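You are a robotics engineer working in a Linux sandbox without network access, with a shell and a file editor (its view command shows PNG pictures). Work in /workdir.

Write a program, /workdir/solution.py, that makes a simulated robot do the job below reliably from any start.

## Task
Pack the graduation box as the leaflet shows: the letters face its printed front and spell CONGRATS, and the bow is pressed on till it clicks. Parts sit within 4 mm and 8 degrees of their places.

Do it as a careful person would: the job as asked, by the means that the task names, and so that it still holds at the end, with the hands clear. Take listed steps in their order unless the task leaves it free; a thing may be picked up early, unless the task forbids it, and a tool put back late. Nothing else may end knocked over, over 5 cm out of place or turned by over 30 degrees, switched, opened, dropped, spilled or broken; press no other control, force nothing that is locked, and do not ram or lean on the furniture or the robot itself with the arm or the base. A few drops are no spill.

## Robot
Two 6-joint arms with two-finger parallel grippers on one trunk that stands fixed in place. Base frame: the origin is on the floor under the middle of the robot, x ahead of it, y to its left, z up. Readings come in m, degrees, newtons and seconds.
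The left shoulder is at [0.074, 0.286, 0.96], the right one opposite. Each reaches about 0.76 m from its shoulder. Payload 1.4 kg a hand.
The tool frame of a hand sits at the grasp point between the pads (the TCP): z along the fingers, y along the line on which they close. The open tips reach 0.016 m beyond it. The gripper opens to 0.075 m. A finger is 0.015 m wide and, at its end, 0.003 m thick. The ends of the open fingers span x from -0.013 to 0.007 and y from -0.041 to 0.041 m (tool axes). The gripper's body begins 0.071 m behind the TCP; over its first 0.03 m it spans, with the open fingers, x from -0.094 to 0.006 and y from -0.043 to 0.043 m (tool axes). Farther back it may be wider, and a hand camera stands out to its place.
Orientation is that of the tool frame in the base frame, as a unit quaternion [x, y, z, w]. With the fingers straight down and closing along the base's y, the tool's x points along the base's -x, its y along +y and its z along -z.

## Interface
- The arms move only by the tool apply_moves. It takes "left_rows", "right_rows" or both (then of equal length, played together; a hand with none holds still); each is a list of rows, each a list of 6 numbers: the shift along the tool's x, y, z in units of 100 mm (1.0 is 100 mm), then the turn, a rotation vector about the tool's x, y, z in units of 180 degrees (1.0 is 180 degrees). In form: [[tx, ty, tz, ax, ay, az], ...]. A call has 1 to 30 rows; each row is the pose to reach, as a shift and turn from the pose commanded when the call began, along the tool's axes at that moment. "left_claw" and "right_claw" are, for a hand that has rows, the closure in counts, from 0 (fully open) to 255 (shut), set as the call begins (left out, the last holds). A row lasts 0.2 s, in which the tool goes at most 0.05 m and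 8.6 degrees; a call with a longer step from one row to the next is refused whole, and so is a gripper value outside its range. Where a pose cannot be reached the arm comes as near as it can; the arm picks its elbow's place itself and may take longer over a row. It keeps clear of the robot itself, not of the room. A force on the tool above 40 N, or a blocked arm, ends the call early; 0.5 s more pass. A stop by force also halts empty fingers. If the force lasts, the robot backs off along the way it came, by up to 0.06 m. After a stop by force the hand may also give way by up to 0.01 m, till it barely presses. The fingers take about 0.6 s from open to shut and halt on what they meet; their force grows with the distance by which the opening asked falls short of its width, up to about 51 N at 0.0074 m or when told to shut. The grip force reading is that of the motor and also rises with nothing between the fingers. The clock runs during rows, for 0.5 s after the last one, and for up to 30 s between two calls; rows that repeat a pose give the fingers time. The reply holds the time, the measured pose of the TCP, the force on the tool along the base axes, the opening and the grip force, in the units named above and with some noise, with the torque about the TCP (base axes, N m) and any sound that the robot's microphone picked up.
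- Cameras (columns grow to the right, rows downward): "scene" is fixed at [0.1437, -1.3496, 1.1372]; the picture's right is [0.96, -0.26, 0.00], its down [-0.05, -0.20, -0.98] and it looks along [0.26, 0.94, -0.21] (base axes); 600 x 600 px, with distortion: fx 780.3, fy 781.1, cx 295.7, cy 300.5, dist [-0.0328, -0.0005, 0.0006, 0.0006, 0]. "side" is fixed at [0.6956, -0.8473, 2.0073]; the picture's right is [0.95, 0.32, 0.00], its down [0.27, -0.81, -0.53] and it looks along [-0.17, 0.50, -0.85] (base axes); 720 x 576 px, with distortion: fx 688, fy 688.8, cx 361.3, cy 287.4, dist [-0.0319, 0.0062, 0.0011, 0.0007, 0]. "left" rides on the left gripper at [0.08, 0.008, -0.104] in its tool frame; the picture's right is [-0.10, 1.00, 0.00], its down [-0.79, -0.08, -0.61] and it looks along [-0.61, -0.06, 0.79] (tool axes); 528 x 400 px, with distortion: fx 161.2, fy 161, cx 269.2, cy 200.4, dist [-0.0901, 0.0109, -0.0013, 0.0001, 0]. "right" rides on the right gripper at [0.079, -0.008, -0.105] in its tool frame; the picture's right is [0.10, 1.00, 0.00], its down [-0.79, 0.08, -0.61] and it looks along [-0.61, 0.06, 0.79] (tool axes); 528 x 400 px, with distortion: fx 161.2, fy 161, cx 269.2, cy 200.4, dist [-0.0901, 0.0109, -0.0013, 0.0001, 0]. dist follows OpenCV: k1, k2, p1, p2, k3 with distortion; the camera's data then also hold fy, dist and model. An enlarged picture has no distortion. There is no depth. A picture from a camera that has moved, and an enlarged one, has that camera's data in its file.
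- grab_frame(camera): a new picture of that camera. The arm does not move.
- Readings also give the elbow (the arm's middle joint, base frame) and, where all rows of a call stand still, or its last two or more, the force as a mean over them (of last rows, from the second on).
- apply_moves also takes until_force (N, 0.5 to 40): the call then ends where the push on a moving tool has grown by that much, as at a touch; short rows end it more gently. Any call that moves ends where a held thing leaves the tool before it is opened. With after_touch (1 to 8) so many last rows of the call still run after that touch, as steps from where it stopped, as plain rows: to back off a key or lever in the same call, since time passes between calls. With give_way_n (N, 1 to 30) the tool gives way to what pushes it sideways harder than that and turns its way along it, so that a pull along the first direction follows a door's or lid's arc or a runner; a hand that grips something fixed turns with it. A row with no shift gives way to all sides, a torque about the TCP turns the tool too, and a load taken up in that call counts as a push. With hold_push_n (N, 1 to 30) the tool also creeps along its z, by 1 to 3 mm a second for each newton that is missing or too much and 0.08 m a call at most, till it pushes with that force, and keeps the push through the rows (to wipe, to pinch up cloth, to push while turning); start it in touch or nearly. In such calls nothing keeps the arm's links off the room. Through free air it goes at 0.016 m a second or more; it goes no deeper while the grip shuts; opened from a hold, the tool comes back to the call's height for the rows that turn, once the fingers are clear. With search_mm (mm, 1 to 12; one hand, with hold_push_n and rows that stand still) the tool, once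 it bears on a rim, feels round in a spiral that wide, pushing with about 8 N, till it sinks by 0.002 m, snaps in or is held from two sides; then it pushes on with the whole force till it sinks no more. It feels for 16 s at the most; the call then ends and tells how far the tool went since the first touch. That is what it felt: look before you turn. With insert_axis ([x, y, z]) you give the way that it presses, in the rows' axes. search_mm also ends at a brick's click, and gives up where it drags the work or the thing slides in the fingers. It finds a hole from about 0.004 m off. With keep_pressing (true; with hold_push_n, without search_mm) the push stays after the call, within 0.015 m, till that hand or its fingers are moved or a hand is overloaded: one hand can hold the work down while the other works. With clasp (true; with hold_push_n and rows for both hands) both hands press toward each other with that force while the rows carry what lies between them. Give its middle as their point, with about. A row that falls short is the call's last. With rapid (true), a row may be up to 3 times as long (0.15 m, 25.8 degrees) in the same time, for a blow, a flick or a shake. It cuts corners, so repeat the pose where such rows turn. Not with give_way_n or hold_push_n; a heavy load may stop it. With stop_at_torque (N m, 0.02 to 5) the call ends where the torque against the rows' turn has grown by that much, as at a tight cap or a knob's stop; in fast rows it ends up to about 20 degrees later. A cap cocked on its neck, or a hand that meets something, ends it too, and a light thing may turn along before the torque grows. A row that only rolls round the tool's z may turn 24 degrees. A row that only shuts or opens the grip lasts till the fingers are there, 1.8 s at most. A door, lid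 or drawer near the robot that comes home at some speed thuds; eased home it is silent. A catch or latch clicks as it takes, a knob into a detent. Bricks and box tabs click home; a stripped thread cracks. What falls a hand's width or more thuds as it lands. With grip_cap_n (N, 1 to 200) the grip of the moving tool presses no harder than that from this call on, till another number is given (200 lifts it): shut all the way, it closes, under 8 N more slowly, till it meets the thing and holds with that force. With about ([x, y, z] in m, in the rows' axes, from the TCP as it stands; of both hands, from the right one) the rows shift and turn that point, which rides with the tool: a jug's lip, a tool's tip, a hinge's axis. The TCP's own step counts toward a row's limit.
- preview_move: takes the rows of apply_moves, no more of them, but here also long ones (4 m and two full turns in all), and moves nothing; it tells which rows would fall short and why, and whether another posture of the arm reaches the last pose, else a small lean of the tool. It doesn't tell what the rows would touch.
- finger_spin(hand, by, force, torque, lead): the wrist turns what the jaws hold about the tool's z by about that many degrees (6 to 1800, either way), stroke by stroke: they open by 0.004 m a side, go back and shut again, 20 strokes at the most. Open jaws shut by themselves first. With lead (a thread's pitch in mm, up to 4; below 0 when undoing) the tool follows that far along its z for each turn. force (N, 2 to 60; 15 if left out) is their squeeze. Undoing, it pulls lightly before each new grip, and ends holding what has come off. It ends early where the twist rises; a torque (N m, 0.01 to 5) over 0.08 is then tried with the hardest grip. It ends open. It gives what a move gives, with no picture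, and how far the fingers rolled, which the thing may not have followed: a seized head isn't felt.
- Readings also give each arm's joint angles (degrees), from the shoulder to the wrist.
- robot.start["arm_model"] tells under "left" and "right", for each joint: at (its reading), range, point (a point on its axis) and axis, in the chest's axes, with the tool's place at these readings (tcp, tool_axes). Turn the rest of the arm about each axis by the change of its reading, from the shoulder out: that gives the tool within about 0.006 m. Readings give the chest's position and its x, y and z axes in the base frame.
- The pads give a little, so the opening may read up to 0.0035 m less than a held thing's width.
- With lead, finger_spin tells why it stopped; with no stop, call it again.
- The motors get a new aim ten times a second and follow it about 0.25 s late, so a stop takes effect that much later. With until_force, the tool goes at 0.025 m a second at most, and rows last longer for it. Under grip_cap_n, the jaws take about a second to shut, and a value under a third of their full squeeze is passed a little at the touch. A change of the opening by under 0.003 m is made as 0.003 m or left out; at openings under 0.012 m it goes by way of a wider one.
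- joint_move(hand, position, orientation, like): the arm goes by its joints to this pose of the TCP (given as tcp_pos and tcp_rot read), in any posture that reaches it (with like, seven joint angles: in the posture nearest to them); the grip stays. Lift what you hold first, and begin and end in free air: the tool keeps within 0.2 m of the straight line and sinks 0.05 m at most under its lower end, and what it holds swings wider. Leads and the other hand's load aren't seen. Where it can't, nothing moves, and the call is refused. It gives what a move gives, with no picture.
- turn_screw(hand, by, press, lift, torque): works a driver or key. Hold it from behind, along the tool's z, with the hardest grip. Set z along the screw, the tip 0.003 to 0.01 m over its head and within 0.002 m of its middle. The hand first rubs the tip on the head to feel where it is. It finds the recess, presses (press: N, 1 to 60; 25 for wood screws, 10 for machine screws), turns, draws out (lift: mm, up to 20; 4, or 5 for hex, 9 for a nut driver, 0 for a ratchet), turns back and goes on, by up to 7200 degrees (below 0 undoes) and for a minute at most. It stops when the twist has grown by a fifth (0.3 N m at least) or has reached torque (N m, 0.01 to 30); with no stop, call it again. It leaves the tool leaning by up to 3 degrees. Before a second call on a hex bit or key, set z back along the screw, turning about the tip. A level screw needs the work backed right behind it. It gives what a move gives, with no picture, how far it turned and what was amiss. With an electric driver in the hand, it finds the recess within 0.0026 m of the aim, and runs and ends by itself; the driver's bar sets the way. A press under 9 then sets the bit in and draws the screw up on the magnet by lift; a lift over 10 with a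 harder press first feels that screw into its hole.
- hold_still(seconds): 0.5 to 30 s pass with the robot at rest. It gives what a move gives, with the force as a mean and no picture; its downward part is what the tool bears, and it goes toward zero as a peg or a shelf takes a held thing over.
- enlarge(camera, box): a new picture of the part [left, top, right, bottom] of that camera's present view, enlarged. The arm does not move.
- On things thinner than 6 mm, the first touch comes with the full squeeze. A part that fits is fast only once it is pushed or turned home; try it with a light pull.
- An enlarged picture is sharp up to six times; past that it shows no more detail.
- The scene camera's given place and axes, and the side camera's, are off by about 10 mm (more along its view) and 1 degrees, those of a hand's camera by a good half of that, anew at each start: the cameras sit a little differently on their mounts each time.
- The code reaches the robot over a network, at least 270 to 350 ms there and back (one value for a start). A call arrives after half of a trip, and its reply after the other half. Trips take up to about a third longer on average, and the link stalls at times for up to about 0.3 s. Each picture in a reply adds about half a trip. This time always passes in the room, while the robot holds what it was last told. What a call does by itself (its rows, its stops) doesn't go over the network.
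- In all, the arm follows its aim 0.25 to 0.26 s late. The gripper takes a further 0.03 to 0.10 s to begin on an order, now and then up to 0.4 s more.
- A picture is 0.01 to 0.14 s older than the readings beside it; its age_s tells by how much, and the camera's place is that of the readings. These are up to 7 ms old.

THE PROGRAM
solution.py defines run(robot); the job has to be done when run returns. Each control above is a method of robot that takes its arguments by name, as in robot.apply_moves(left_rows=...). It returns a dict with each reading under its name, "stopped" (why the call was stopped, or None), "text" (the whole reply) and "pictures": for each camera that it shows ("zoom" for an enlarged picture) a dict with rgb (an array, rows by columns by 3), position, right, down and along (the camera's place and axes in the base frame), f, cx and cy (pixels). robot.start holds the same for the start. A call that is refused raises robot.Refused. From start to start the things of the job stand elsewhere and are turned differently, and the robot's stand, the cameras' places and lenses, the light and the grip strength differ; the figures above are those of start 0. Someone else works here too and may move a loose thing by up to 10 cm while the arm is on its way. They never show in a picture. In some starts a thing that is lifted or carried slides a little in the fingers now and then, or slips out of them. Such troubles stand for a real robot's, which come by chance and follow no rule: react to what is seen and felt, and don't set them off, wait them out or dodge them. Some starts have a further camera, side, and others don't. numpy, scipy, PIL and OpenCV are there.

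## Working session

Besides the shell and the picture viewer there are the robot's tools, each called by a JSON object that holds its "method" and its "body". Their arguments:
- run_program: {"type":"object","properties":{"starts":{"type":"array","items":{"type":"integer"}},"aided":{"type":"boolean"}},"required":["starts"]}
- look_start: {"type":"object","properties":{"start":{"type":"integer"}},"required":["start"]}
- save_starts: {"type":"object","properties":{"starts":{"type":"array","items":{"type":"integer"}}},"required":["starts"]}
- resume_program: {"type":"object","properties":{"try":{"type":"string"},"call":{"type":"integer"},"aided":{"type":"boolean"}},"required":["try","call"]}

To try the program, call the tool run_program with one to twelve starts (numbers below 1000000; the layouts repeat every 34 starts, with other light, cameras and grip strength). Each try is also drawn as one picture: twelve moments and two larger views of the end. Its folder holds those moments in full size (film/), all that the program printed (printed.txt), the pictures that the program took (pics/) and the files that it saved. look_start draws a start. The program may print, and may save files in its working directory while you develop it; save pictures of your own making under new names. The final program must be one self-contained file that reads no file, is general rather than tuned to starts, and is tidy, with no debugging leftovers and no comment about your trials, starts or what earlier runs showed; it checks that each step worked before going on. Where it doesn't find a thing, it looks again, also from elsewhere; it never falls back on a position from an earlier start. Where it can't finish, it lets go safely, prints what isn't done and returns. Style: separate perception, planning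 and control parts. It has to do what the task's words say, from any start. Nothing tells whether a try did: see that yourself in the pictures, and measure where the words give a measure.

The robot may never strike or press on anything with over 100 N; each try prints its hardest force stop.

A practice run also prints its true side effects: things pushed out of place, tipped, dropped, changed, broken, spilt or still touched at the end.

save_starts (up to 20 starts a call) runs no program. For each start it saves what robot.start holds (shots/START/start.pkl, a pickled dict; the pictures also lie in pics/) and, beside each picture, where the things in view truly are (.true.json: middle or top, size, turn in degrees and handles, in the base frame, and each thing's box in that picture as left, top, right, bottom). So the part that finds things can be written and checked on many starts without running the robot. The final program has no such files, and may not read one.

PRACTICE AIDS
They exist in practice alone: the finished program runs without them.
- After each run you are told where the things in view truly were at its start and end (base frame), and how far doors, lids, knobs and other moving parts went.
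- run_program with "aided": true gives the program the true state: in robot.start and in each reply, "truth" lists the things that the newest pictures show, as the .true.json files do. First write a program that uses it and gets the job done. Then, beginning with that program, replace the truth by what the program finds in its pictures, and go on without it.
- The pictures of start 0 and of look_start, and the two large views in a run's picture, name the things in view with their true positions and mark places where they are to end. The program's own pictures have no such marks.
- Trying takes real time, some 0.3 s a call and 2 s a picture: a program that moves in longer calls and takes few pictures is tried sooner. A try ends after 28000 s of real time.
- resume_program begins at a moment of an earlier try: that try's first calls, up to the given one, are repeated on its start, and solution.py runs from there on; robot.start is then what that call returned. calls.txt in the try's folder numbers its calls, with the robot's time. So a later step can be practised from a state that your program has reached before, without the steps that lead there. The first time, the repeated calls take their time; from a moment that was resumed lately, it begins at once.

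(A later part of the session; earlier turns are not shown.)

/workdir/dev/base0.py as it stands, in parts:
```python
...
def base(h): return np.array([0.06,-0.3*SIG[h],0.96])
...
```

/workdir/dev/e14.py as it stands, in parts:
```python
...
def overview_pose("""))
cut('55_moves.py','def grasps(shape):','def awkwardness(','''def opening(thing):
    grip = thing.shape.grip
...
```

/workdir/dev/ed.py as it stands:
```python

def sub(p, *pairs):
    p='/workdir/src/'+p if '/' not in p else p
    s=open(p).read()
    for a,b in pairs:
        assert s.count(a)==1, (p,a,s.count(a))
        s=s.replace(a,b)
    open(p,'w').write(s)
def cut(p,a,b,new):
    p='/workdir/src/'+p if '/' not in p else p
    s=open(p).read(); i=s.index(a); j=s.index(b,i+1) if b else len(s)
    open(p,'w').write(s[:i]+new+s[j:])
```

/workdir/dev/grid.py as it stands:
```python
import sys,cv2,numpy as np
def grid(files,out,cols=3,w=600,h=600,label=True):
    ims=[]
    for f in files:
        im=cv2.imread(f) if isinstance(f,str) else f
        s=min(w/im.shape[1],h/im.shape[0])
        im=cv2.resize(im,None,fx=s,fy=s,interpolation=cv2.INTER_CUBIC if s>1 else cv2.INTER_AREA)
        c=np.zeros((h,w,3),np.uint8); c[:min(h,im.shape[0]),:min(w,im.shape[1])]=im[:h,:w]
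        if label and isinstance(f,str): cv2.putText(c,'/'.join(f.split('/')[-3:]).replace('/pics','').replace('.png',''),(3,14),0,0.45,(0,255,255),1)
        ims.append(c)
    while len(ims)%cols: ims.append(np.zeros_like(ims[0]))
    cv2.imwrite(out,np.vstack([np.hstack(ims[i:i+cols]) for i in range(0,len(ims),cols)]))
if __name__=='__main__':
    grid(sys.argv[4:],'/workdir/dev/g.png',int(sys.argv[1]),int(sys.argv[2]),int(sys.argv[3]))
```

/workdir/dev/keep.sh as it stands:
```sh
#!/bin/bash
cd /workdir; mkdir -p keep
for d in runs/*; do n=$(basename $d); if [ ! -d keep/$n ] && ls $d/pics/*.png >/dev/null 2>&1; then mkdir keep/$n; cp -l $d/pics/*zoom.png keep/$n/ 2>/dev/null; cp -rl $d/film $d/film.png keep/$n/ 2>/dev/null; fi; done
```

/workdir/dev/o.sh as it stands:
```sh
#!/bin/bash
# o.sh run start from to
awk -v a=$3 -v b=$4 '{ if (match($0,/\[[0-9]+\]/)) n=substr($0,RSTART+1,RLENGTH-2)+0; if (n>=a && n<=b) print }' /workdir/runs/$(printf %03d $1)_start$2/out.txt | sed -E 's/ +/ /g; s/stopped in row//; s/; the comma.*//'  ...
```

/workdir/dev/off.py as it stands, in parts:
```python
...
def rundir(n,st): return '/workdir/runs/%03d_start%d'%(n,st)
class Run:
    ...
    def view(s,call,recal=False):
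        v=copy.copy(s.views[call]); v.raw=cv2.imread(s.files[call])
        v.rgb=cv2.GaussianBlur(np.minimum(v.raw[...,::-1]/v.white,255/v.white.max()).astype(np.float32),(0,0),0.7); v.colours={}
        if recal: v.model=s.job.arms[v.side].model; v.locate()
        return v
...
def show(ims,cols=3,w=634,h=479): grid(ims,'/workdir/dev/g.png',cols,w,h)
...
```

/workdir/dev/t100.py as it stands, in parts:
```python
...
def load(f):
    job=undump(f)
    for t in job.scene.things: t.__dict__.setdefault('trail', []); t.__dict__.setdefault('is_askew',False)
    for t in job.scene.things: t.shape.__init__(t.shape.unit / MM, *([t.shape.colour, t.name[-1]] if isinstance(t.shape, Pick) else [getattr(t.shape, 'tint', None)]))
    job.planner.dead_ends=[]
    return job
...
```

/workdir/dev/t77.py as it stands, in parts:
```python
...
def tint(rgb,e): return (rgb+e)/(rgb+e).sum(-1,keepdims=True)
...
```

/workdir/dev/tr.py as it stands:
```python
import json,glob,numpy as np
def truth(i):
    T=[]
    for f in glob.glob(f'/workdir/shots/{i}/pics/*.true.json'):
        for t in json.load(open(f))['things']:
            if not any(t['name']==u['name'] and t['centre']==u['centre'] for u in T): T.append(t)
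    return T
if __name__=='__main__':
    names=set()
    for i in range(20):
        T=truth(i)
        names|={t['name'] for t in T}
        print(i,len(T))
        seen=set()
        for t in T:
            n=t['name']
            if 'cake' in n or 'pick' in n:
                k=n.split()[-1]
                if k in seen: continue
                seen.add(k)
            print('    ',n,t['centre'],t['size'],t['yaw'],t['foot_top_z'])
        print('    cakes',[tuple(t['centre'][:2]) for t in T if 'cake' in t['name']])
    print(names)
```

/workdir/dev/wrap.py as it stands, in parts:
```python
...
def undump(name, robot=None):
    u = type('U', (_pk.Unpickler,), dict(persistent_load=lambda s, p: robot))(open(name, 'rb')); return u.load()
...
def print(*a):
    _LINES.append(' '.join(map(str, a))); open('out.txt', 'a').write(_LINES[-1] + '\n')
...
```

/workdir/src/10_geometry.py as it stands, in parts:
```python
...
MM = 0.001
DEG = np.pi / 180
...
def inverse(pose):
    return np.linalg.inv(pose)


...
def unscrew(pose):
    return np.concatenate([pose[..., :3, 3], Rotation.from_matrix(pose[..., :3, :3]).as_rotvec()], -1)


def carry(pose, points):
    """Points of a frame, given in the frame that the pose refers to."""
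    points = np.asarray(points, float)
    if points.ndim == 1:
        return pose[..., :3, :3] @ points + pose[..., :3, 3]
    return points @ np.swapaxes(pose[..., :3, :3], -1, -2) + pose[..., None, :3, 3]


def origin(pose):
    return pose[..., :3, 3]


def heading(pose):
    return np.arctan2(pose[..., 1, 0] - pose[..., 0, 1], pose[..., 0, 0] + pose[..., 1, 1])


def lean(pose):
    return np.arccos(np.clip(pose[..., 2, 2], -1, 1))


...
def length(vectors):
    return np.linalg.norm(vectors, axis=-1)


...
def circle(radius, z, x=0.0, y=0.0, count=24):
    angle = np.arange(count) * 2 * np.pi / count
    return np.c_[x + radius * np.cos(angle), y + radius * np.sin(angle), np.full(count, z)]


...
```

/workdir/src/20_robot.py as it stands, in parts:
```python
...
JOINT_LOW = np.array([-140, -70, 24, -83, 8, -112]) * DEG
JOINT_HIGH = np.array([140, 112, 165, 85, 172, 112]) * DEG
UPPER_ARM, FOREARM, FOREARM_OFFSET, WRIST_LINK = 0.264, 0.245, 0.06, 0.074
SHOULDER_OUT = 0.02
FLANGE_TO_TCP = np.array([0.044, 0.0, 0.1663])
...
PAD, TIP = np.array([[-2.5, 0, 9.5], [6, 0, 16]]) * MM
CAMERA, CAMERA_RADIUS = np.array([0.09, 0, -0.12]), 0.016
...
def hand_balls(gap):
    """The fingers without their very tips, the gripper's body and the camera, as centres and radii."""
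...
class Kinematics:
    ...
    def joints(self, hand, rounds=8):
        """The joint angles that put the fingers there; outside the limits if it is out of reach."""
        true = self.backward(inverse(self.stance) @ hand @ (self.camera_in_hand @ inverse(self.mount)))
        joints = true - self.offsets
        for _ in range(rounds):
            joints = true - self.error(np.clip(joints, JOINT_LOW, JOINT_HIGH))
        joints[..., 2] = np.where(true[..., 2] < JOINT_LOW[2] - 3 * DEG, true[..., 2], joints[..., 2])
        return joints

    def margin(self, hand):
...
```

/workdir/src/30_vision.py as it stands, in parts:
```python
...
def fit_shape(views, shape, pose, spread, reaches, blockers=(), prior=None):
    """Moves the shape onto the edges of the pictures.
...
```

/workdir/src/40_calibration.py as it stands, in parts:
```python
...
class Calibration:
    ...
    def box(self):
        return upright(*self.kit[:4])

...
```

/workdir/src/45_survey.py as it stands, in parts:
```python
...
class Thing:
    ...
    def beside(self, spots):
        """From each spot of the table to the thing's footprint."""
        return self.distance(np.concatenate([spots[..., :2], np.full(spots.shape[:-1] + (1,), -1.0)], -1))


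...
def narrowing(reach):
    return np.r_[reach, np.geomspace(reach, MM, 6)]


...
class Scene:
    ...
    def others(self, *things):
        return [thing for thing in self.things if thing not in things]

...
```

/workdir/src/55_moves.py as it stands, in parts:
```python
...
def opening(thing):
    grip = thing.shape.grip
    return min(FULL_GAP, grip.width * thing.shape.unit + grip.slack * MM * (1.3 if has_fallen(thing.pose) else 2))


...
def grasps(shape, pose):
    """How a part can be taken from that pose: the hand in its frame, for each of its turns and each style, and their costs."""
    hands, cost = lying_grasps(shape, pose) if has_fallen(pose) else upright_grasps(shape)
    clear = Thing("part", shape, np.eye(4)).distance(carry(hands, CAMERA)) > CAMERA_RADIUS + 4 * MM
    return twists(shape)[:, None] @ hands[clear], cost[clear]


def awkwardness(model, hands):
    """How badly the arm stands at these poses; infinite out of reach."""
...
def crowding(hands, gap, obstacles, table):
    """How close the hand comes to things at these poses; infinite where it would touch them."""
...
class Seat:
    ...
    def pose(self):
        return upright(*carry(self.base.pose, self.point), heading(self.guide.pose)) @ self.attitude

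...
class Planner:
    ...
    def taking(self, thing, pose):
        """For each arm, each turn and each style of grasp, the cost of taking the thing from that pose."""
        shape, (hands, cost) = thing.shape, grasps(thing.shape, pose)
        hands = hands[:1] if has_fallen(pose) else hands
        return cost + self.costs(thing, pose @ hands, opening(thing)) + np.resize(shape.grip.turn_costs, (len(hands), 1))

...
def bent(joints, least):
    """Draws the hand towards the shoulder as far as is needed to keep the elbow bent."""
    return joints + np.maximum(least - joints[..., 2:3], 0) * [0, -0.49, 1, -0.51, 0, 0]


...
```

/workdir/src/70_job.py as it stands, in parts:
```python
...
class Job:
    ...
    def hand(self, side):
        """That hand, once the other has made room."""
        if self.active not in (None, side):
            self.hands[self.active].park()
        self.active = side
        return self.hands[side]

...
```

View /workdir/dev/g.png

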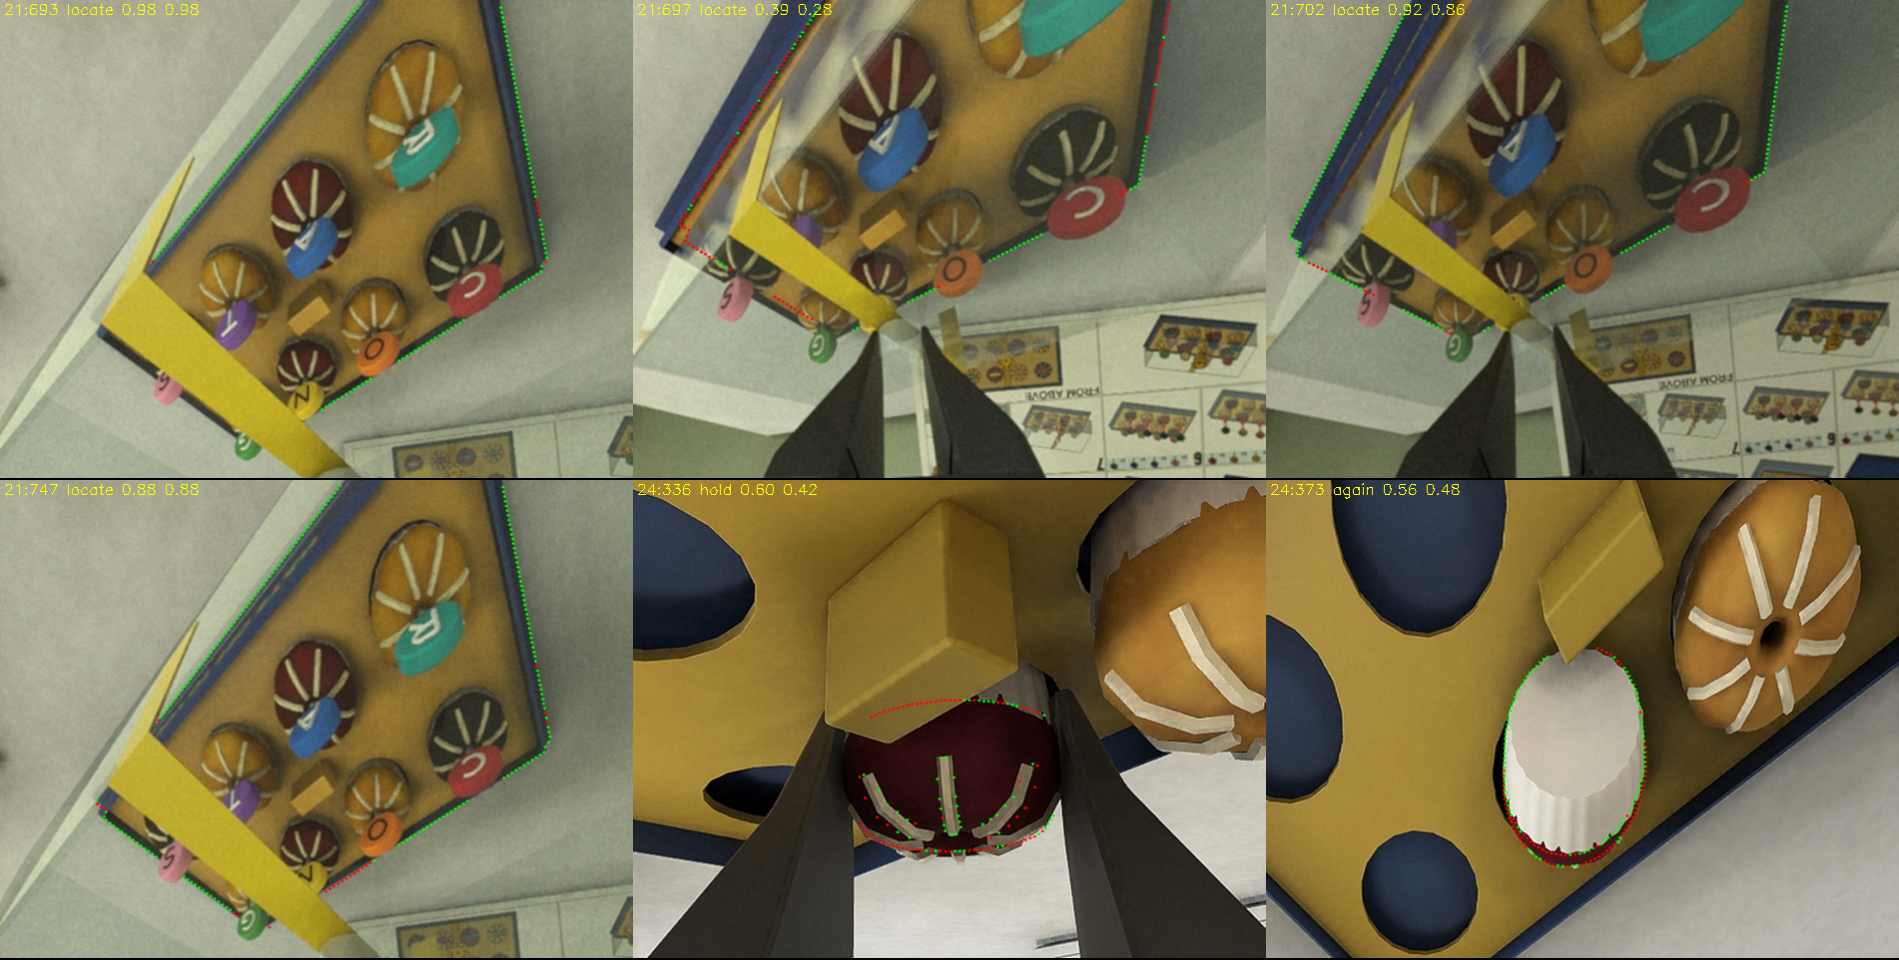

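```bash
cd /workdir/dev; cat > t154.py <<'EOF'
from off import *
R=Run(75,21); j=undump(R.d+'/job731.pkl'); S=j.scene; C=S.picks[0]
for c in sorted(R.views):
    if c<660: continue
    v=R.view(c); out=[]
    for p in S.picks[:2]:
        f=fit_shape([v],p.shape,p.pose,[6*MM]*3+[3*DEG,3*DEG,15*DEG],narrowing(6*MM))
        out.append('%.2f/%d yaw %.1f'%(f.support,f.points,heading(f.pose)/DEG))
    print(c,v.side,*out,origin(v.hand))
for n,name,kw,e in undump(rundir(75,20)+'/log.pkl')['log']:
    if 188<n<215 and name!='enlarge': print(n,name,e['right_finger_gap'],e['right_gripper_force'],kw.get('right_claw'))
EOF
python3 t154.py;  ./o.sh 75 20 188 215
```

```text
662 right 0.00/0 yaw 108.6 0.00/0 yaw 108.2 [ 0.478 -0.171  0.84 ]
666 right 0.85/39 yaw 108.2 0.82/34 yaw 106.6 [ 0.431 -0.101  0.944]
667 right 0.79/90 yaw 109.2 0.92/142 yaw 107.9 [ 0.431 -0.101  0.944]
668 right 0.85/89 yaw 108.9 0.88/141 yaw 108.0 [ 0.431 -0.101  0.944]
669 right 0.00/0 yaw 108.6 0.90/140 yaw 108.0 [ 0.431 -0.101  0.944]
670 right 0.00/0 yaw 108.6 0.00/0 yaw 108.2 [ 0.431 -0.101  0.944]
671 right 0.61/23 yaw 111.6 1.00/43 yaw 106.3 [ 0.431 -0.101  0.944]
672 right 0.00/0 yaw 108.6 0.55/20 yaw 78.5 [ 0.431 -0.101  0.944]
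673 right 0.00/0 yaw 108.6 0.00/0 yaw 108.2 [ 0.431 -0.101  0.944]
674 right 0.00/0 yaw 108.6 0.00/0 yaw 108.2 [ 0.431 -0.101  0.944]
680 left 0.88/25 yaw 108.3 0.65/23 yaw 108.1 [0.506 0.265 0.991]
682 left 0.85/27 yaw 104.5 0.52/23 yaw 104.5 [0.506 0.262 0.866]
686 left 0.79/28 yaw 103.8 0.48/27 yaw 119.3 [0.502 0.263 0.831]
692 left 0.69/29 yaw 107.3 0.61/23 yaw 104.8 [ 0.454 -0.045  0.952]
693 left 0.70/44 yaw 108.2 0.56/36 yaw 107.5 [ 0.454 -0.045  0.952]
696 left 0.79/58 yaw 108.8 0.76/41 yaw 107.6 [ 0.496 -0.065  0.851]
697 left 0.86/59 yaw 108.6 0.80/44 yaw 106.8 [ 0.496 -0.065  0.851]
701 left 0.86/58 yaw 109.0 0.88/42 yaw 106.7 [ 0.492 -0.066  0.854]
702 left 0.78/63 yaw 108.7 0.79/42 yaw 107.6 [ 0.492 -0.066  0.854]
706 left 0.71/55 yaw 109.1 0.73/41 yaw 107.5 [ 0.484 -0.072  0.856]
707 left 0.81/57 yaw 108.7 0.81/42 yaw 107.6 [ 0.484 -0.072  0.856]
711 left 0.75/48 yaw 108.0 0.81/37 yaw 105.9 [ 0.478 -0.066  0.858]
712 left 0.82/51 yaw 108.2 0.76/42 yaw 107.1 [ 0.478 -0.066  0.858]
716 left 0.78/50 yaw 107.5 0.78/36 yaw 105.9 [ 0.485 -0.068  0.862]
717 left 0.76/51 yaw 107.4 0.72/40 yaw 106.0 [ 0.485 -0.068  0.862]
721 left 0.42/24 yaw 115.2 0.70/23 yaw 109.1 [0.424 0.299 0.968]
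724 left 0.43/14 yaw 112.2 0.00/0 yaw 108.2 [0.425 0.299 0.847]
727 left 0.00/0 yaw 108.6 0.00/0 yaw 108.2 [0.425 0.3   0.832]
731 left 0.59/17 yaw 115.6 0.00/0 yaw 108.2 [0.425 0.3   0.873]
734 left 0.43/23 yaw 112.9 0.00/0 yaw 108.2 [0.425 0.3   0.873]
736 left 0.52/23 yaw 101.7 0.00/0 yaw 108.2 [0.427 0.3   0.87 ]
740 left 0.48/21 yaw 106.4 0.00/0 yaw 108.2 [0.425 0.301 0.831]
746 left 0.82/28 yaw 107.2 0.50/24 yaw 101.1 [ 0.456 -0.044  0.951]
747 left 0.71/45 yaw 106.0 0.56/36 yaw 107.6 [ 0.456 -0.044  0.951]
750 left 0.81/52 yaw 107.7 0.82/38 yaw 107.6 [ 0.487 -0.07   0.86 ]
751 left 0.81/52 yaw 106.7 0.76/41 yaw 109.2 [ 0.487 -0.07   0.86 ]
755 left 0.83/48 yaw 102.8 0.76/38 yaw 106.7 [ 0.484 -0.07   0.864]
756 left 0.84/51 yaw 102.7 0.76/41 yaw 109.9 [ 0.484 -0.07   0.864]
760 left 0.76/49 yaw 97.8 0.78/36 yaw 106.5 [ 0.484 -0.069  0.865]
761 left 0.84/50 yaw 99.2 0.75/40 yaw 106.6 [ 0.484 -0.069  0.865]
768 left 0.82/56 yaw 98.6 0.81/43 yaw 107.8 [ 0.486 -0.07   0.84 ]
772 left 0.82/60 yaw 96.8 0.74/42 yaw 107.6 [ 0.503 -0.086  0.935]
779 right 0.00/0 yaw 108.6 0.00/0 yaw 108.2 [ 0.325 -0.096  0.991]
781 right 0.00/0 yaw 108.6 0.00/0 yaw 108.2 [ 0.326 -0.098  0.801]
785 right 0.00/0 yaw 108.6 0.00/0 yaw 108.2 [ 0.324 -0.098  0.761]
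791 right 0.80/81 yaw 97.3 0.64/137 yaw 108.4 [ 0.484 -0.075  0.886]
792 right 0.65/23 yaw 97.8 0.55/29 yaw 110.1 [ 0.484 -0.075  0.886]
795 right 0.84/89 yaw 97.6 0.47/139 yaw 107.1 [ 0.484 -0.073  0.865]
796 right 0.66/29 yaw 97.9 0.33/30 yaw 109.3 [ 0.484 -0.073  0.865]
800 right 0.82/89 yaw 97.4 0.41/144 yaw 108.5 [ 0.482 -0.076  0.866]
801 right 0.75/24 yaw 97.7 0.33/30 yaw 122.6 [ 0.482 -0.076  0.866]
804 right 0.76/82 yaw 97.1 0.20/134 yaw 128.2 [ 0.482 -0.076  0.847]
807 right 0.68/73 yaw 99.5 0.15/151 yaw 100.4 [ 0.482 -0.076  0.886]
811 right 0.80/75 yaw 98.1 0.19/134 yaw 107.3 [ 0.487 -0.074  0.908]
813 right 0.64/66 yaw 101.2 0.21/157 yaw 105.0 [ 0.487 -0.074  0.907]
817 right 0.93/29 yaw 101.2 0.29/175 yaw 102.7 [ 0.487 -0.074  0.87 ]
189 joint_move 0.055 0.0 None
190 apply_moves 0.061 0.0 49
192 apply_moves 0.061 0.1 None
194 apply_moves 0.061 0.1 None
195 apply_moves 0.061 0.2 None
196 apply_moves 0.061 0.1 None
198 apply_moves 0.0398 1.5 114
199 hold_still 0.0385 33.8 None
200 hold_still 0.0415 0.2 None
201 hold_still 0.0415 0.7 None
202 hold_still 0.0415 0.3 None
203 apply_moves 0.0415 0.7 None
204 apply_moves 0.0415 0.0 None
205 joint_move 0.0415 0.4 None
206 apply_moves 0.0415 0.1 None
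209 apply_moves 0.0415 0.1 None
210 apply_moves 0.0415 0.9 None
213 apply_moves 0.0415 0.5 None
214 apply_moves 0.0415 0.1 None
[191] locate red velvet sup 0.88 n 263 d -1.8 -0.9 1.4 | 0.1 -0.2 -0.8
[193] locate red velvet sup 0.87 n 268 d -0.5 0.4 -0.8 | 0.2 -0.1 -0.0
[195] down red velvet err -0.3 -0.3 0.0 | 0.0 0.1 0.0 gap 61.0 grip 0.2 F 0.7 -0.5 1.1 J3 143
[197] locate red velvet sup 0.88 n 256 d 0.1 0.1 -0.4 | 0.2 0.0 0.1
[202] gripped red velvet err -0.3 -0.4 0.5 | -0.0 -0.0 -0.1 gap 39.8 grip 1.5 F -1.0 -0.5 -1.0 J3 143
[207] hold red velvet sup 0.93 n 191 d 0.8 0.2 -0.4 | 0.3 -0.2 -0.0
[208] locate box sup 0.98 n 267 d -0.8 -0.5 1.4 | 0.1 0.1 -0.0
[208] miss red velvet max 1.3 z 47.4 47.4
[209] hover red velvet err -1.8 0.7 -3.2 | 0.0 0.5 -0.0 gap 41.5 grip 0.1 F 0.1 -0.9 0.7 J3 69
[211] hold red velvet sup 0.91 n 192 d 1.2 0.2 -0.6 | 0.3 -0.4 -0.1
[212] locate box sup 0.95 n 263 d 0.0 -0.0 0.1 | 0.2 0.1 0.0
[212] miss red velvet max 2.2 z -3.3 -3.3
[214] hover red velvet err 0.6 0.6 -0.8 | 0.0 -0.2 0.4 gap 41.5 grip 0.1 F 0.6 -0.1 1.2 J3 69
```

```bash
cd /workdir/dev; cat > t155.py <<'EOF'
from off import *
R=Run(75,21); j=undump(R.d+'/job731.pkl'); S=j.scene; m=j.arms['left'].model
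print(m.drift, m.offsets/DEG)
ref=None
for mv in R.moves:
    if 744<=mv['call']<=766:
        h=m.hand(mv['q']); g=m.hand(mv['goal'])
        if mv['call']==748: ref=h
        print(mv['call'],mv['goal']/DEG,mv['q']/DEG,origin(h), '' if ref is None else np.r_[carry(inverse(S.box.pose),origin(h))/MM,unscrew(h@inverse(ref))[3:]/DEG].round(1))
EOF
python3 t155.py
```

```text
[ 0.012 -0.002 -0.002  0.004 -0.005 -0.005] [-0.15  -0.009 -0.055  2.686 -0.338 -2.026]
745 [ 43.377  50.138  38.294  67.906 102.649  32.097] [ 43.246  50.159  38.538  67.939 102.281  32.17 ] [ 0.456 -0.044  0.951] 
748 [ 43.336  59.405  41.691  53.975 102.837  32.244] [ 43.244  59.952  40.78   54.409 102.604  32.475] [ 0.486 -0.07   0.863] [ -1.1  -2.2 129.4  -0.    0.    0. ]
749 [ 43.244  59.952  40.78   54.409 102.604  32.475] [ 43.274  60.252  40.901  54.005 102.772  32.466] [ 0.486 -0.07   0.86 ] [ -0.6  -1.7 126.4   0.1  -0.1   0. ]
752 [ 43.099  62.091  24.     61.43  103.114  31.029] [ 43.162  63.014  19.639  63.87  103.378  30.864] [ 0.498 -0.083  0.941] [ 14.7   5.1 206.6  -4.8  -6.8  -0.8]
753 [ 43.296  64.355  31.88   59.814 103.136  31.338] [ 43.388  64.72   31.18   60.64  103.163  31.293] [ 0.484 -0.07   0.865] [ -1.7  -3.7 130.5   1.8   0.6  -0.9]
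754 [ 43.388  64.72   31.18   60.64  103.163  31.293] [ 43.403  64.848  30.955  60.835 103.169  31.307] [ 0.484 -0.07   0.864] [ -1.9  -4.1 130.3   1.8   0.7  -0.9]
757 [ 43.104  61.981  24.     61.498 103.167  31.129] [ 42.985  62.352  22.357  62.456 103.362  30.916] [ 0.5   -0.081  0.934] [ 13.7   7.3 199.6  -4.4  -6.3  -0.7]
758 [ 43.396  62.322  35.671  58.051 103.193  31.589] [ 43.434  61.064  38.263  56.735 102.977  31.365] [ 0.484 -0.069  0.864] [ -3.3  -3.7 130.4   1.3   0.3  -1. ]
759 [ 43.434  61.064  38.263  56.735 102.977  31.365] [ 43.467  61.584  37.04   57.364 103.147  31.46 ] [ 0.484 -0.069  0.866] [ -2.5  -3.5 131.5   1.4   0.2  -0.9]
762 [ 45.163  49.955  59.011  43.21  106.313  32.101] [ 45.076  49.555  60.032  42.543 106.119  32.12 ] [ 0.47  -0.064  0.868] [-11.6 -15.5 134.2   0.4  -4.4  -0.8]
763 [ 45.168  50.294  60.685  41.197 106.315  32.106] [ 45.14   49.693  61.881  40.179 106.324  31.661] [ 0.471 -0.065  0.86 ] [-11.1 -15.  125.6   0.4  -4.9  -1.2]
764 [ 44.716  54.073  53.754  44.227 106.125  31.68 ] [ 44.715  53.737  55.005  43.892 105.804  31.728] [ 0.479 -0.069  0.856] [ -4.   -8.6 122.    0.7  -3.9  -0.9]
765 [ 44.719  54.243  54.81   43.002 106.126  31.683] [ 44.763  53.831  54.888  43.554 105.857  31.376] [ 0.48  -0.071  0.856] [ -2.6  -8.  122.2   0.6  -4.2  -1.2]
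766 [ 43.501  61.897  42.534  51.788 103.049  31.502] [ 43.593  60.881  44.068  50.658 103.338  31.539] [ 0.486 -0.071  0.841] [ -0.7  -2.6 107.    1.2  -0.2  -0.9]
```

```bash
cd /workdir/dev; python3 - <<'EOF'
from ed import *
sub('20_robot.py',
('''        joints[..., 2] = np.where(true[..., 2] < JOINT_LOW[2] - 3 * DEG, true[..., 2], joints[..., 2])
        return joints
''','''        is_overstretched = true[..., 2:3] < JOINT_LOW[2] - 3 * DEG
        return joints + is_overstretched * (true - joints)[..., 2:3] * BENDING
'''),
('''UPPER_ARM, FOREARM,''','''# The turn of all joints that bends the elbow and draws the hand straight towards the shoulder.
BENDING = np.array([0, -0.49, 1, -0.51, 0, 0])
UPPER_ARM, FOREARM,'''))
sub('55_moves.py',('* [0, -0.49, 1, -0.51, 0, 0]','* BENDING'))
EOF
cat > t156.py <<'EOF'
from off import *
for st,xy in ((23,(0.767,0.122)),(24,(0.688,0.631))):
    f=sorted(glob.glob(rundir(75,st)+'/job*.pkl'),key=os.path.getmtime)[-1]; j=undump(f); S=j.scene; P=j.planner; m=j.arms['left'].model
    c=min(S.cakes,key=lambda c:length(origin(c.pose)[:2]-xy)); print(origin(c.pose),length(origin(c.pose)[:2]-m.base[:2]),m.drift,m.offsets/DEG,origin(m.camera_in_hand), 'leaflet',S.leaflet.beside(c.middle), P.taking(c,c.pose).min())
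    H,cost=grasps(c.shape,c.pose); W=c.pose@H
    aw=awkwardness(m,W); cr=crowding(W,opening(c),S.others(c),S.table)
    for k in range(H.shape[1]):
        t=(np.pi-lean(H[0,k]))/DEG
        if t>47:
            J=m.joints(W[:,k],2); wr=carry(W[:,k],-FLANGE_TO_TCP-[0,0,WRIST_LINK])-m.base; rr=np.hypot(length(wr[:,:2])-0.02,wr[:,2]); i=np.argmin(rr)
            print(round(t),cost[k],'pad',(carry(H[0,k],PAD)/MM).round(1),'wrist r %.4f'%rr[i],'J3 %.1f'%(J[i,2]/DEG),'aw %.1f cr %.1f'%(aw[i,k],cr[i,k]),'cam h %.1f'%((carry(W[i,k],CAMERA)[2]-S.table)/MM))
EOF
python3 t156.py; python3 - <<'EOF'
import pickle,glob
s=pickle.load(open('/workdir/shots/0/start.pkl','rb'))
print(s['arm_model']['left'])
EOF
```

```text
[0.771 0.124 0.744] 0.7327749792039864 [-0.009 -0.002  0.003  0.003 -0.006 -0.   ] [ 0.165  0.058 -0.153 -1.819  0.99   0.364] [ 0.073  0.007 -0.092] leaflet 0.09323187363650819 inf
48 0.0 pad [ 0.   0.  25.3] wrist r 0.5554 J3 13.8 aw inf cr inf cam h 43.3
52 0.0 pad [ 0.   0.  25.4] wrist r 0.5419 J3 13.8 aw inf cr inf cam h 32.2
54 0.0 pad [ 0.   0.  25.4] wrist r 0.5357 J3 13.8 aw inf cr inf cam h 26.7
56 0.0 pad [ 0.   0.  25.4] wrist r 0.5297 J3 13.8 aw inf cr inf cam h 21.1
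58 0.0 pad [ 0.   0.  25.3] wrist r 0.5240 J3 13.8 aw inf cr inf cam h 15.5
62 0.0 pad [ 0.   0.  25.2] wrist r 0.5136 J3 17.2 aw inf cr inf cam h 4.4
66 0.0 pad [ 0.   0.  25.1] wrist r 0.5047 J3 29.7 aw 6.9 cr inf cam h -6.7
70 0.0 pad [ 0.   0.  24.9] wrist r 0.4974 J3 36.4 aw 6.1 cr inf cam h -17.7
74 0.0 pad [ 0.   0.  24.6] wrist r 0.4918 J3 41.3 aw 5.8 cr inf cam h -28.6
77 0.0 pad [ 0.   0.  24.4] wrist r 0.4888 J3 44.1 aw 5.8 cr inf cam h -36.6
48 3.0 pad [-4.9  0.  25.3] wrist r 0.5505 J3 13.8 aw inf cr inf cam h 43.3
52 3.0 pad [-4.9  0.  25.4] wrist r 0.5371 J3 13.8 aw inf cr inf cam h 32.2
54 3.0 pad [-4.9  0.  25.4] wrist r 0.5308 J3 13.8 aw inf cr inf cam h 26.7
56 3.0 pad [-4.9  0.  25.4] wrist r 0.5248 J3 13.8 aw inf cr inf cam h 21.1
58 3.0 pad [-4.9  0.  25.3] wrist r 0.5191 J3 13.8 aw inf cr inf cam h 15.5
62 3.0 pad [-4.9  0.  25.2] wrist r 0.5087 J3 25.0 aw 8.8 cr inf cam h 4.4
66 3.0 pad [-4.9  0.  25.1] wrist r 0.4999 J3 34.3 aw 6.1 cr inf cam h -6.7
70 3.0 pad [-4.9  0.  24.9] wrist r 0.4926 J3 40.5 aw 5.6 cr inf cam h -17.7
74 3.0 pad [-4.9  0.  24.6] wrist r 0.4870 J3 45.6 aw 5.3 cr inf cam h -28.6
77 3.0 pad [-4.9  0.  24.4] wrist r 0.4840 J3 48.0 aw 5.3 cr inf cam h -36.6
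48 6.0 pad [-8.8  0.  25.3] wrist r 0.5466 J3 13.8 aw inf cr inf cam h 43.3
52 6.0 pad [-8.8  0.  25.4] wrist r 0.5332 J3 13.8 aw inf cr inf cam h 32.2
54 6.0 pad [-8.8  0.  25.4] wrist r 0.5269 J3 13.8 aw inf cr inf cam h 26.7
56 6.0 pad [-8.8  0.  25.4] wrist r 0.5209 J3 13.8 aw inf cr inf cam h 21.1
58 6.0 pad [-8.8  0.  25.3] wrist r 0.5152 J3 13.1 aw inf cr inf cam h 15.5
62 6.0 pad [-8.8  0.  25.2] wrist r 0.5049 J3 29.5 aw 6.7 cr inf cam h 4.4
66 6.0 pad [-8.8  0.  25.1] wrist r 0.4960 J3 37.5 aw 5.6 cr inf cam h -6.7
70 6.0 pad [-8.8  0.  24.9] wrist r 0.4887 J3 44.1 aw 5.1 cr inf cam h -17.7
74 6.0 pad [-8.8  0.  24.6] wrist r 0.4832 J3 48.6 aw 5.0 cr inf cam h -28.6
77 6.0 pad [-8.8  0.  24.4] wrist r 0.4802 J3 50.8 aw 5.1 cr inf cam h -36.6
[0.689 0.635 0.744] 0.7123739575911989 [ 0.006 -0.001  0.     0.001 -0.007 -0.004] [-0.132  0.033  0.229  1.333  0.139  0.312] [ 0.084  0.007 -0.099] leaflet 0.38698700516938767 16.361942459353664
48 0.0 pad [ 0.   0.  24.9] wrist r 0.5347 J3 13.8 aw inf cr inf cam h 42.8
52 0.0 pad [ 0.   0.  24.9] wrist r 0.5212 J3 13.8 aw inf cr inf cam h 31.7
54 0.0 pad [ 0.   0.  24.9] wrist r 0.5149 J3 27.8 aw 6.7 cr inf cam h 26.2
56 0.0 pad [ 0.   0.  24.9] wrist r 0.5089 J3 36.8 aw 4.9 cr inf cam h 20.6
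58 0.0 pad [ 0.   0.  24.9] wrist r 0.5032 J3 42.6 aw 4.3 cr inf cam h 15.0
62 0.0 pad [ 0.   0.  24.8] wrist r 0.4929 J3 50.8 aw 3.8 cr inf cam h 3.9
66 0.0 pad [ 0.   0.  24.6] wrist r 0.4840 J3 56.5 aw 3.6 cr inf cam h -7.2
70 0.0 pad [ 0.   0.  24.4] wrist r 0.4767 J3 60.8 aw 3.7 cr inf cam h -18.2
74 0.0 pad [ 0.   0.  24.2] wrist r 0.4712 J3 63.7 aw 3.8 cr inf cam h -29.1
77 0.0 pad [ 0.   0.  23.9] wrist r 0.4683 J3 65.3 aw 4.1 cr inf cam h -37.1
48 3.0 pad [-4.7  0.  24.9] wrist r 0.5299 J3 13.8 aw inf cr inf cam h 42.8
52 3.0 pad [-4.7  0.  24.9] wrist r 0.5165 J3 13.8 aw inf cr inf cam h 31.7
54 3.0 pad [-4.7  0.  24.9] wrist r 0.5102 J3 35.3 aw 5.0 cr inf cam h 26.2
56 3.0 pad [-4.7  0.  24.9] wrist r 0.5042 J3 41.7 aw 4.3 cr inf cam h 20.6
58 3.0 pad [-4.7  0.  24.9] wrist r 0.4985 J3 46.6 aw 3.9 cr inf cam h 15.0
62 3.0 pad [-4.7  0.  24.8] wrist r 0.4881 J3 53.9 aw 3.5 cr inf cam h 3.9
66 3.0 pad [-4.7  0.  24.6] wrist r 0.4793 J3 59.3 aw 3.4 cr inf cam h -7.2
70 3.0 pad [-4.7  0.  24.4] wrist r 0.4721 J3 63.3 aw 3.5 cr inf cam h -18.2
74 3.0 pad [-4.7  0.  24.2] wrist r 0.4666 J3 66.1 aw 3.7 cr inf cam h -29.1
77 3.0 pad [-4.7  0.  23.9] wrist r 0.4637 J3 67.6 aw 4.0 cr inf cam h -37.1
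48 6.0 pad [-8.5  0.  24.9] wrist r 0.5262 J3 13.8 aw inf cr inf cam h 42.8
52 6.0 pad [-8.5  0.  24.9] wrist r 0.5127 J3 31.5 aw 5.5 cr inf cam h 31.7
54 6.0 pad [-8.5  0.  24.9] wrist r 0.5064 J3 39.6 aw 4.4 cr inf cam h 26.2
56 6.0 pad [-8.5  0.  24.9] wrist r 0.5004 J3 45.0 aw 3.9 cr inf cam h 20.6
58 6.0 pad [-8.5  0.  24.9] wrist r 0.4947 J3 49.4 aw 3.6 cr inf cam h 15.0
62 6.0 pad [-8.5  0.  24.8] wrist r 0.4844 J3 56.3 aw 3.3 cr inf cam h 3.9
66 6.0 pad [-8.5  0.  24.6] wrist r 0.4755 J3 61.4 aw 3.3 cr inf cam h -7.2
70 6.0 pad [-8.5  0.  24.4] wrist r 0.4683 J3 65.2 aw 3.4 cr inf cam h -18.2
74 6.0 pad [-8.5  0.  24.2] wrist r 0.4629 J3 68.0 aw 3.7 cr inf cam h -29.1
77 6.0 pad [-8.5  0.  23.9] wrist r 0.4600 J3 69.4 aw 3.9 cr inf cam h -37.1
{'at': [46.07, 20.15, 0.0, 87.19, 71.48, 91.04, 45.16], 'range': [[-148.0, 173.0], [-88.0, 118.0], [0.0, 0.0], [2.0, 175.0], [-88.0, 88.0], [2.0, 178.0], [-118.0, 118.0]], 'point': [[0.06, 0.3, -0.0409], [0.0739, 0.2856, 0.0], [0.0739, 0.2856, 0.0], [0.1369, 0.2201, 0.2478], [0.3116, 0.0388, 0.2321], [0.3401, 0.0093, 0.1589], [0.3137, 0.0377, 0.1228]], 'axis': [[0.0, 0.0, -1.0], [0.7201, 0.6938, 0.0], [0.0, 0.0, 0.0], [0.7201, 0.6938, 0.0], [0.7201, 0.6938, 0.0], [0.6937, -0.72, 0.0205], [-0.0273, 0.0022, 0.9996]], 'slides': [False, False, False, False, False, False, False], 'tcp': [0.2733, 0.0381, -0.0093], 'tool_axes': [[-0.9995, 0.0156, -0.0273], [0.0156, 0.9999, -0.0017], [0.0273, -0.0022, -0.9996]]}
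```

```bash
cd /workdir/dev; cat > plan.py <<'EOF'
from off import *
def draw(S,hands=(),label=''):
    im=np.full((520,900,3),255,np.uint8); P=lambda p: np.c_[450-np.atleast_2d(p)[:,1]*600,600-np.atleast_2d(p)[:,0]*600].astype(np.int32)
    cv2.polylines(im,[P(S.outline)],True,(200,200,200))
    for t in S.things:
        col=tuple(int(min(255,220*c)) for c in t.shape.tint[::-1]) if t.shape.tint else (0,0,0)
        cv2.polylines(im,[P(carry(t.pose,t.shape.footprint[1:]))],True,col,2 if t.shape.tint else 1)
    for y in (.3,-.3): cv2.circle(im,tuple(P(np.array([.06,y]))[0]),int(.72*600),(200,200,255))
    for h in hands:
        for q in P(carry(h,hand_balls(.06)[0])): cv2.circle(im,tuple(q),2,(255,0,0),-1)
    cv2.putText(im,label,(5,20),0,.6,(0,0,0)); return im
def last(n,st,k=-1): return undump(sorted(glob.glob(rundir(n,st)+'/job*.pkl'),key=lambda f:int(f.split('job')[-1][:-4]))[k])
EOF
python3 - <<'EOF'
from plan import *
show([draw(last(75,st,k).scene,(),str(st)) for st in (22,23,24) for k in (0,-1)],2,900,520)
EOF
```

```text
(no output)
```

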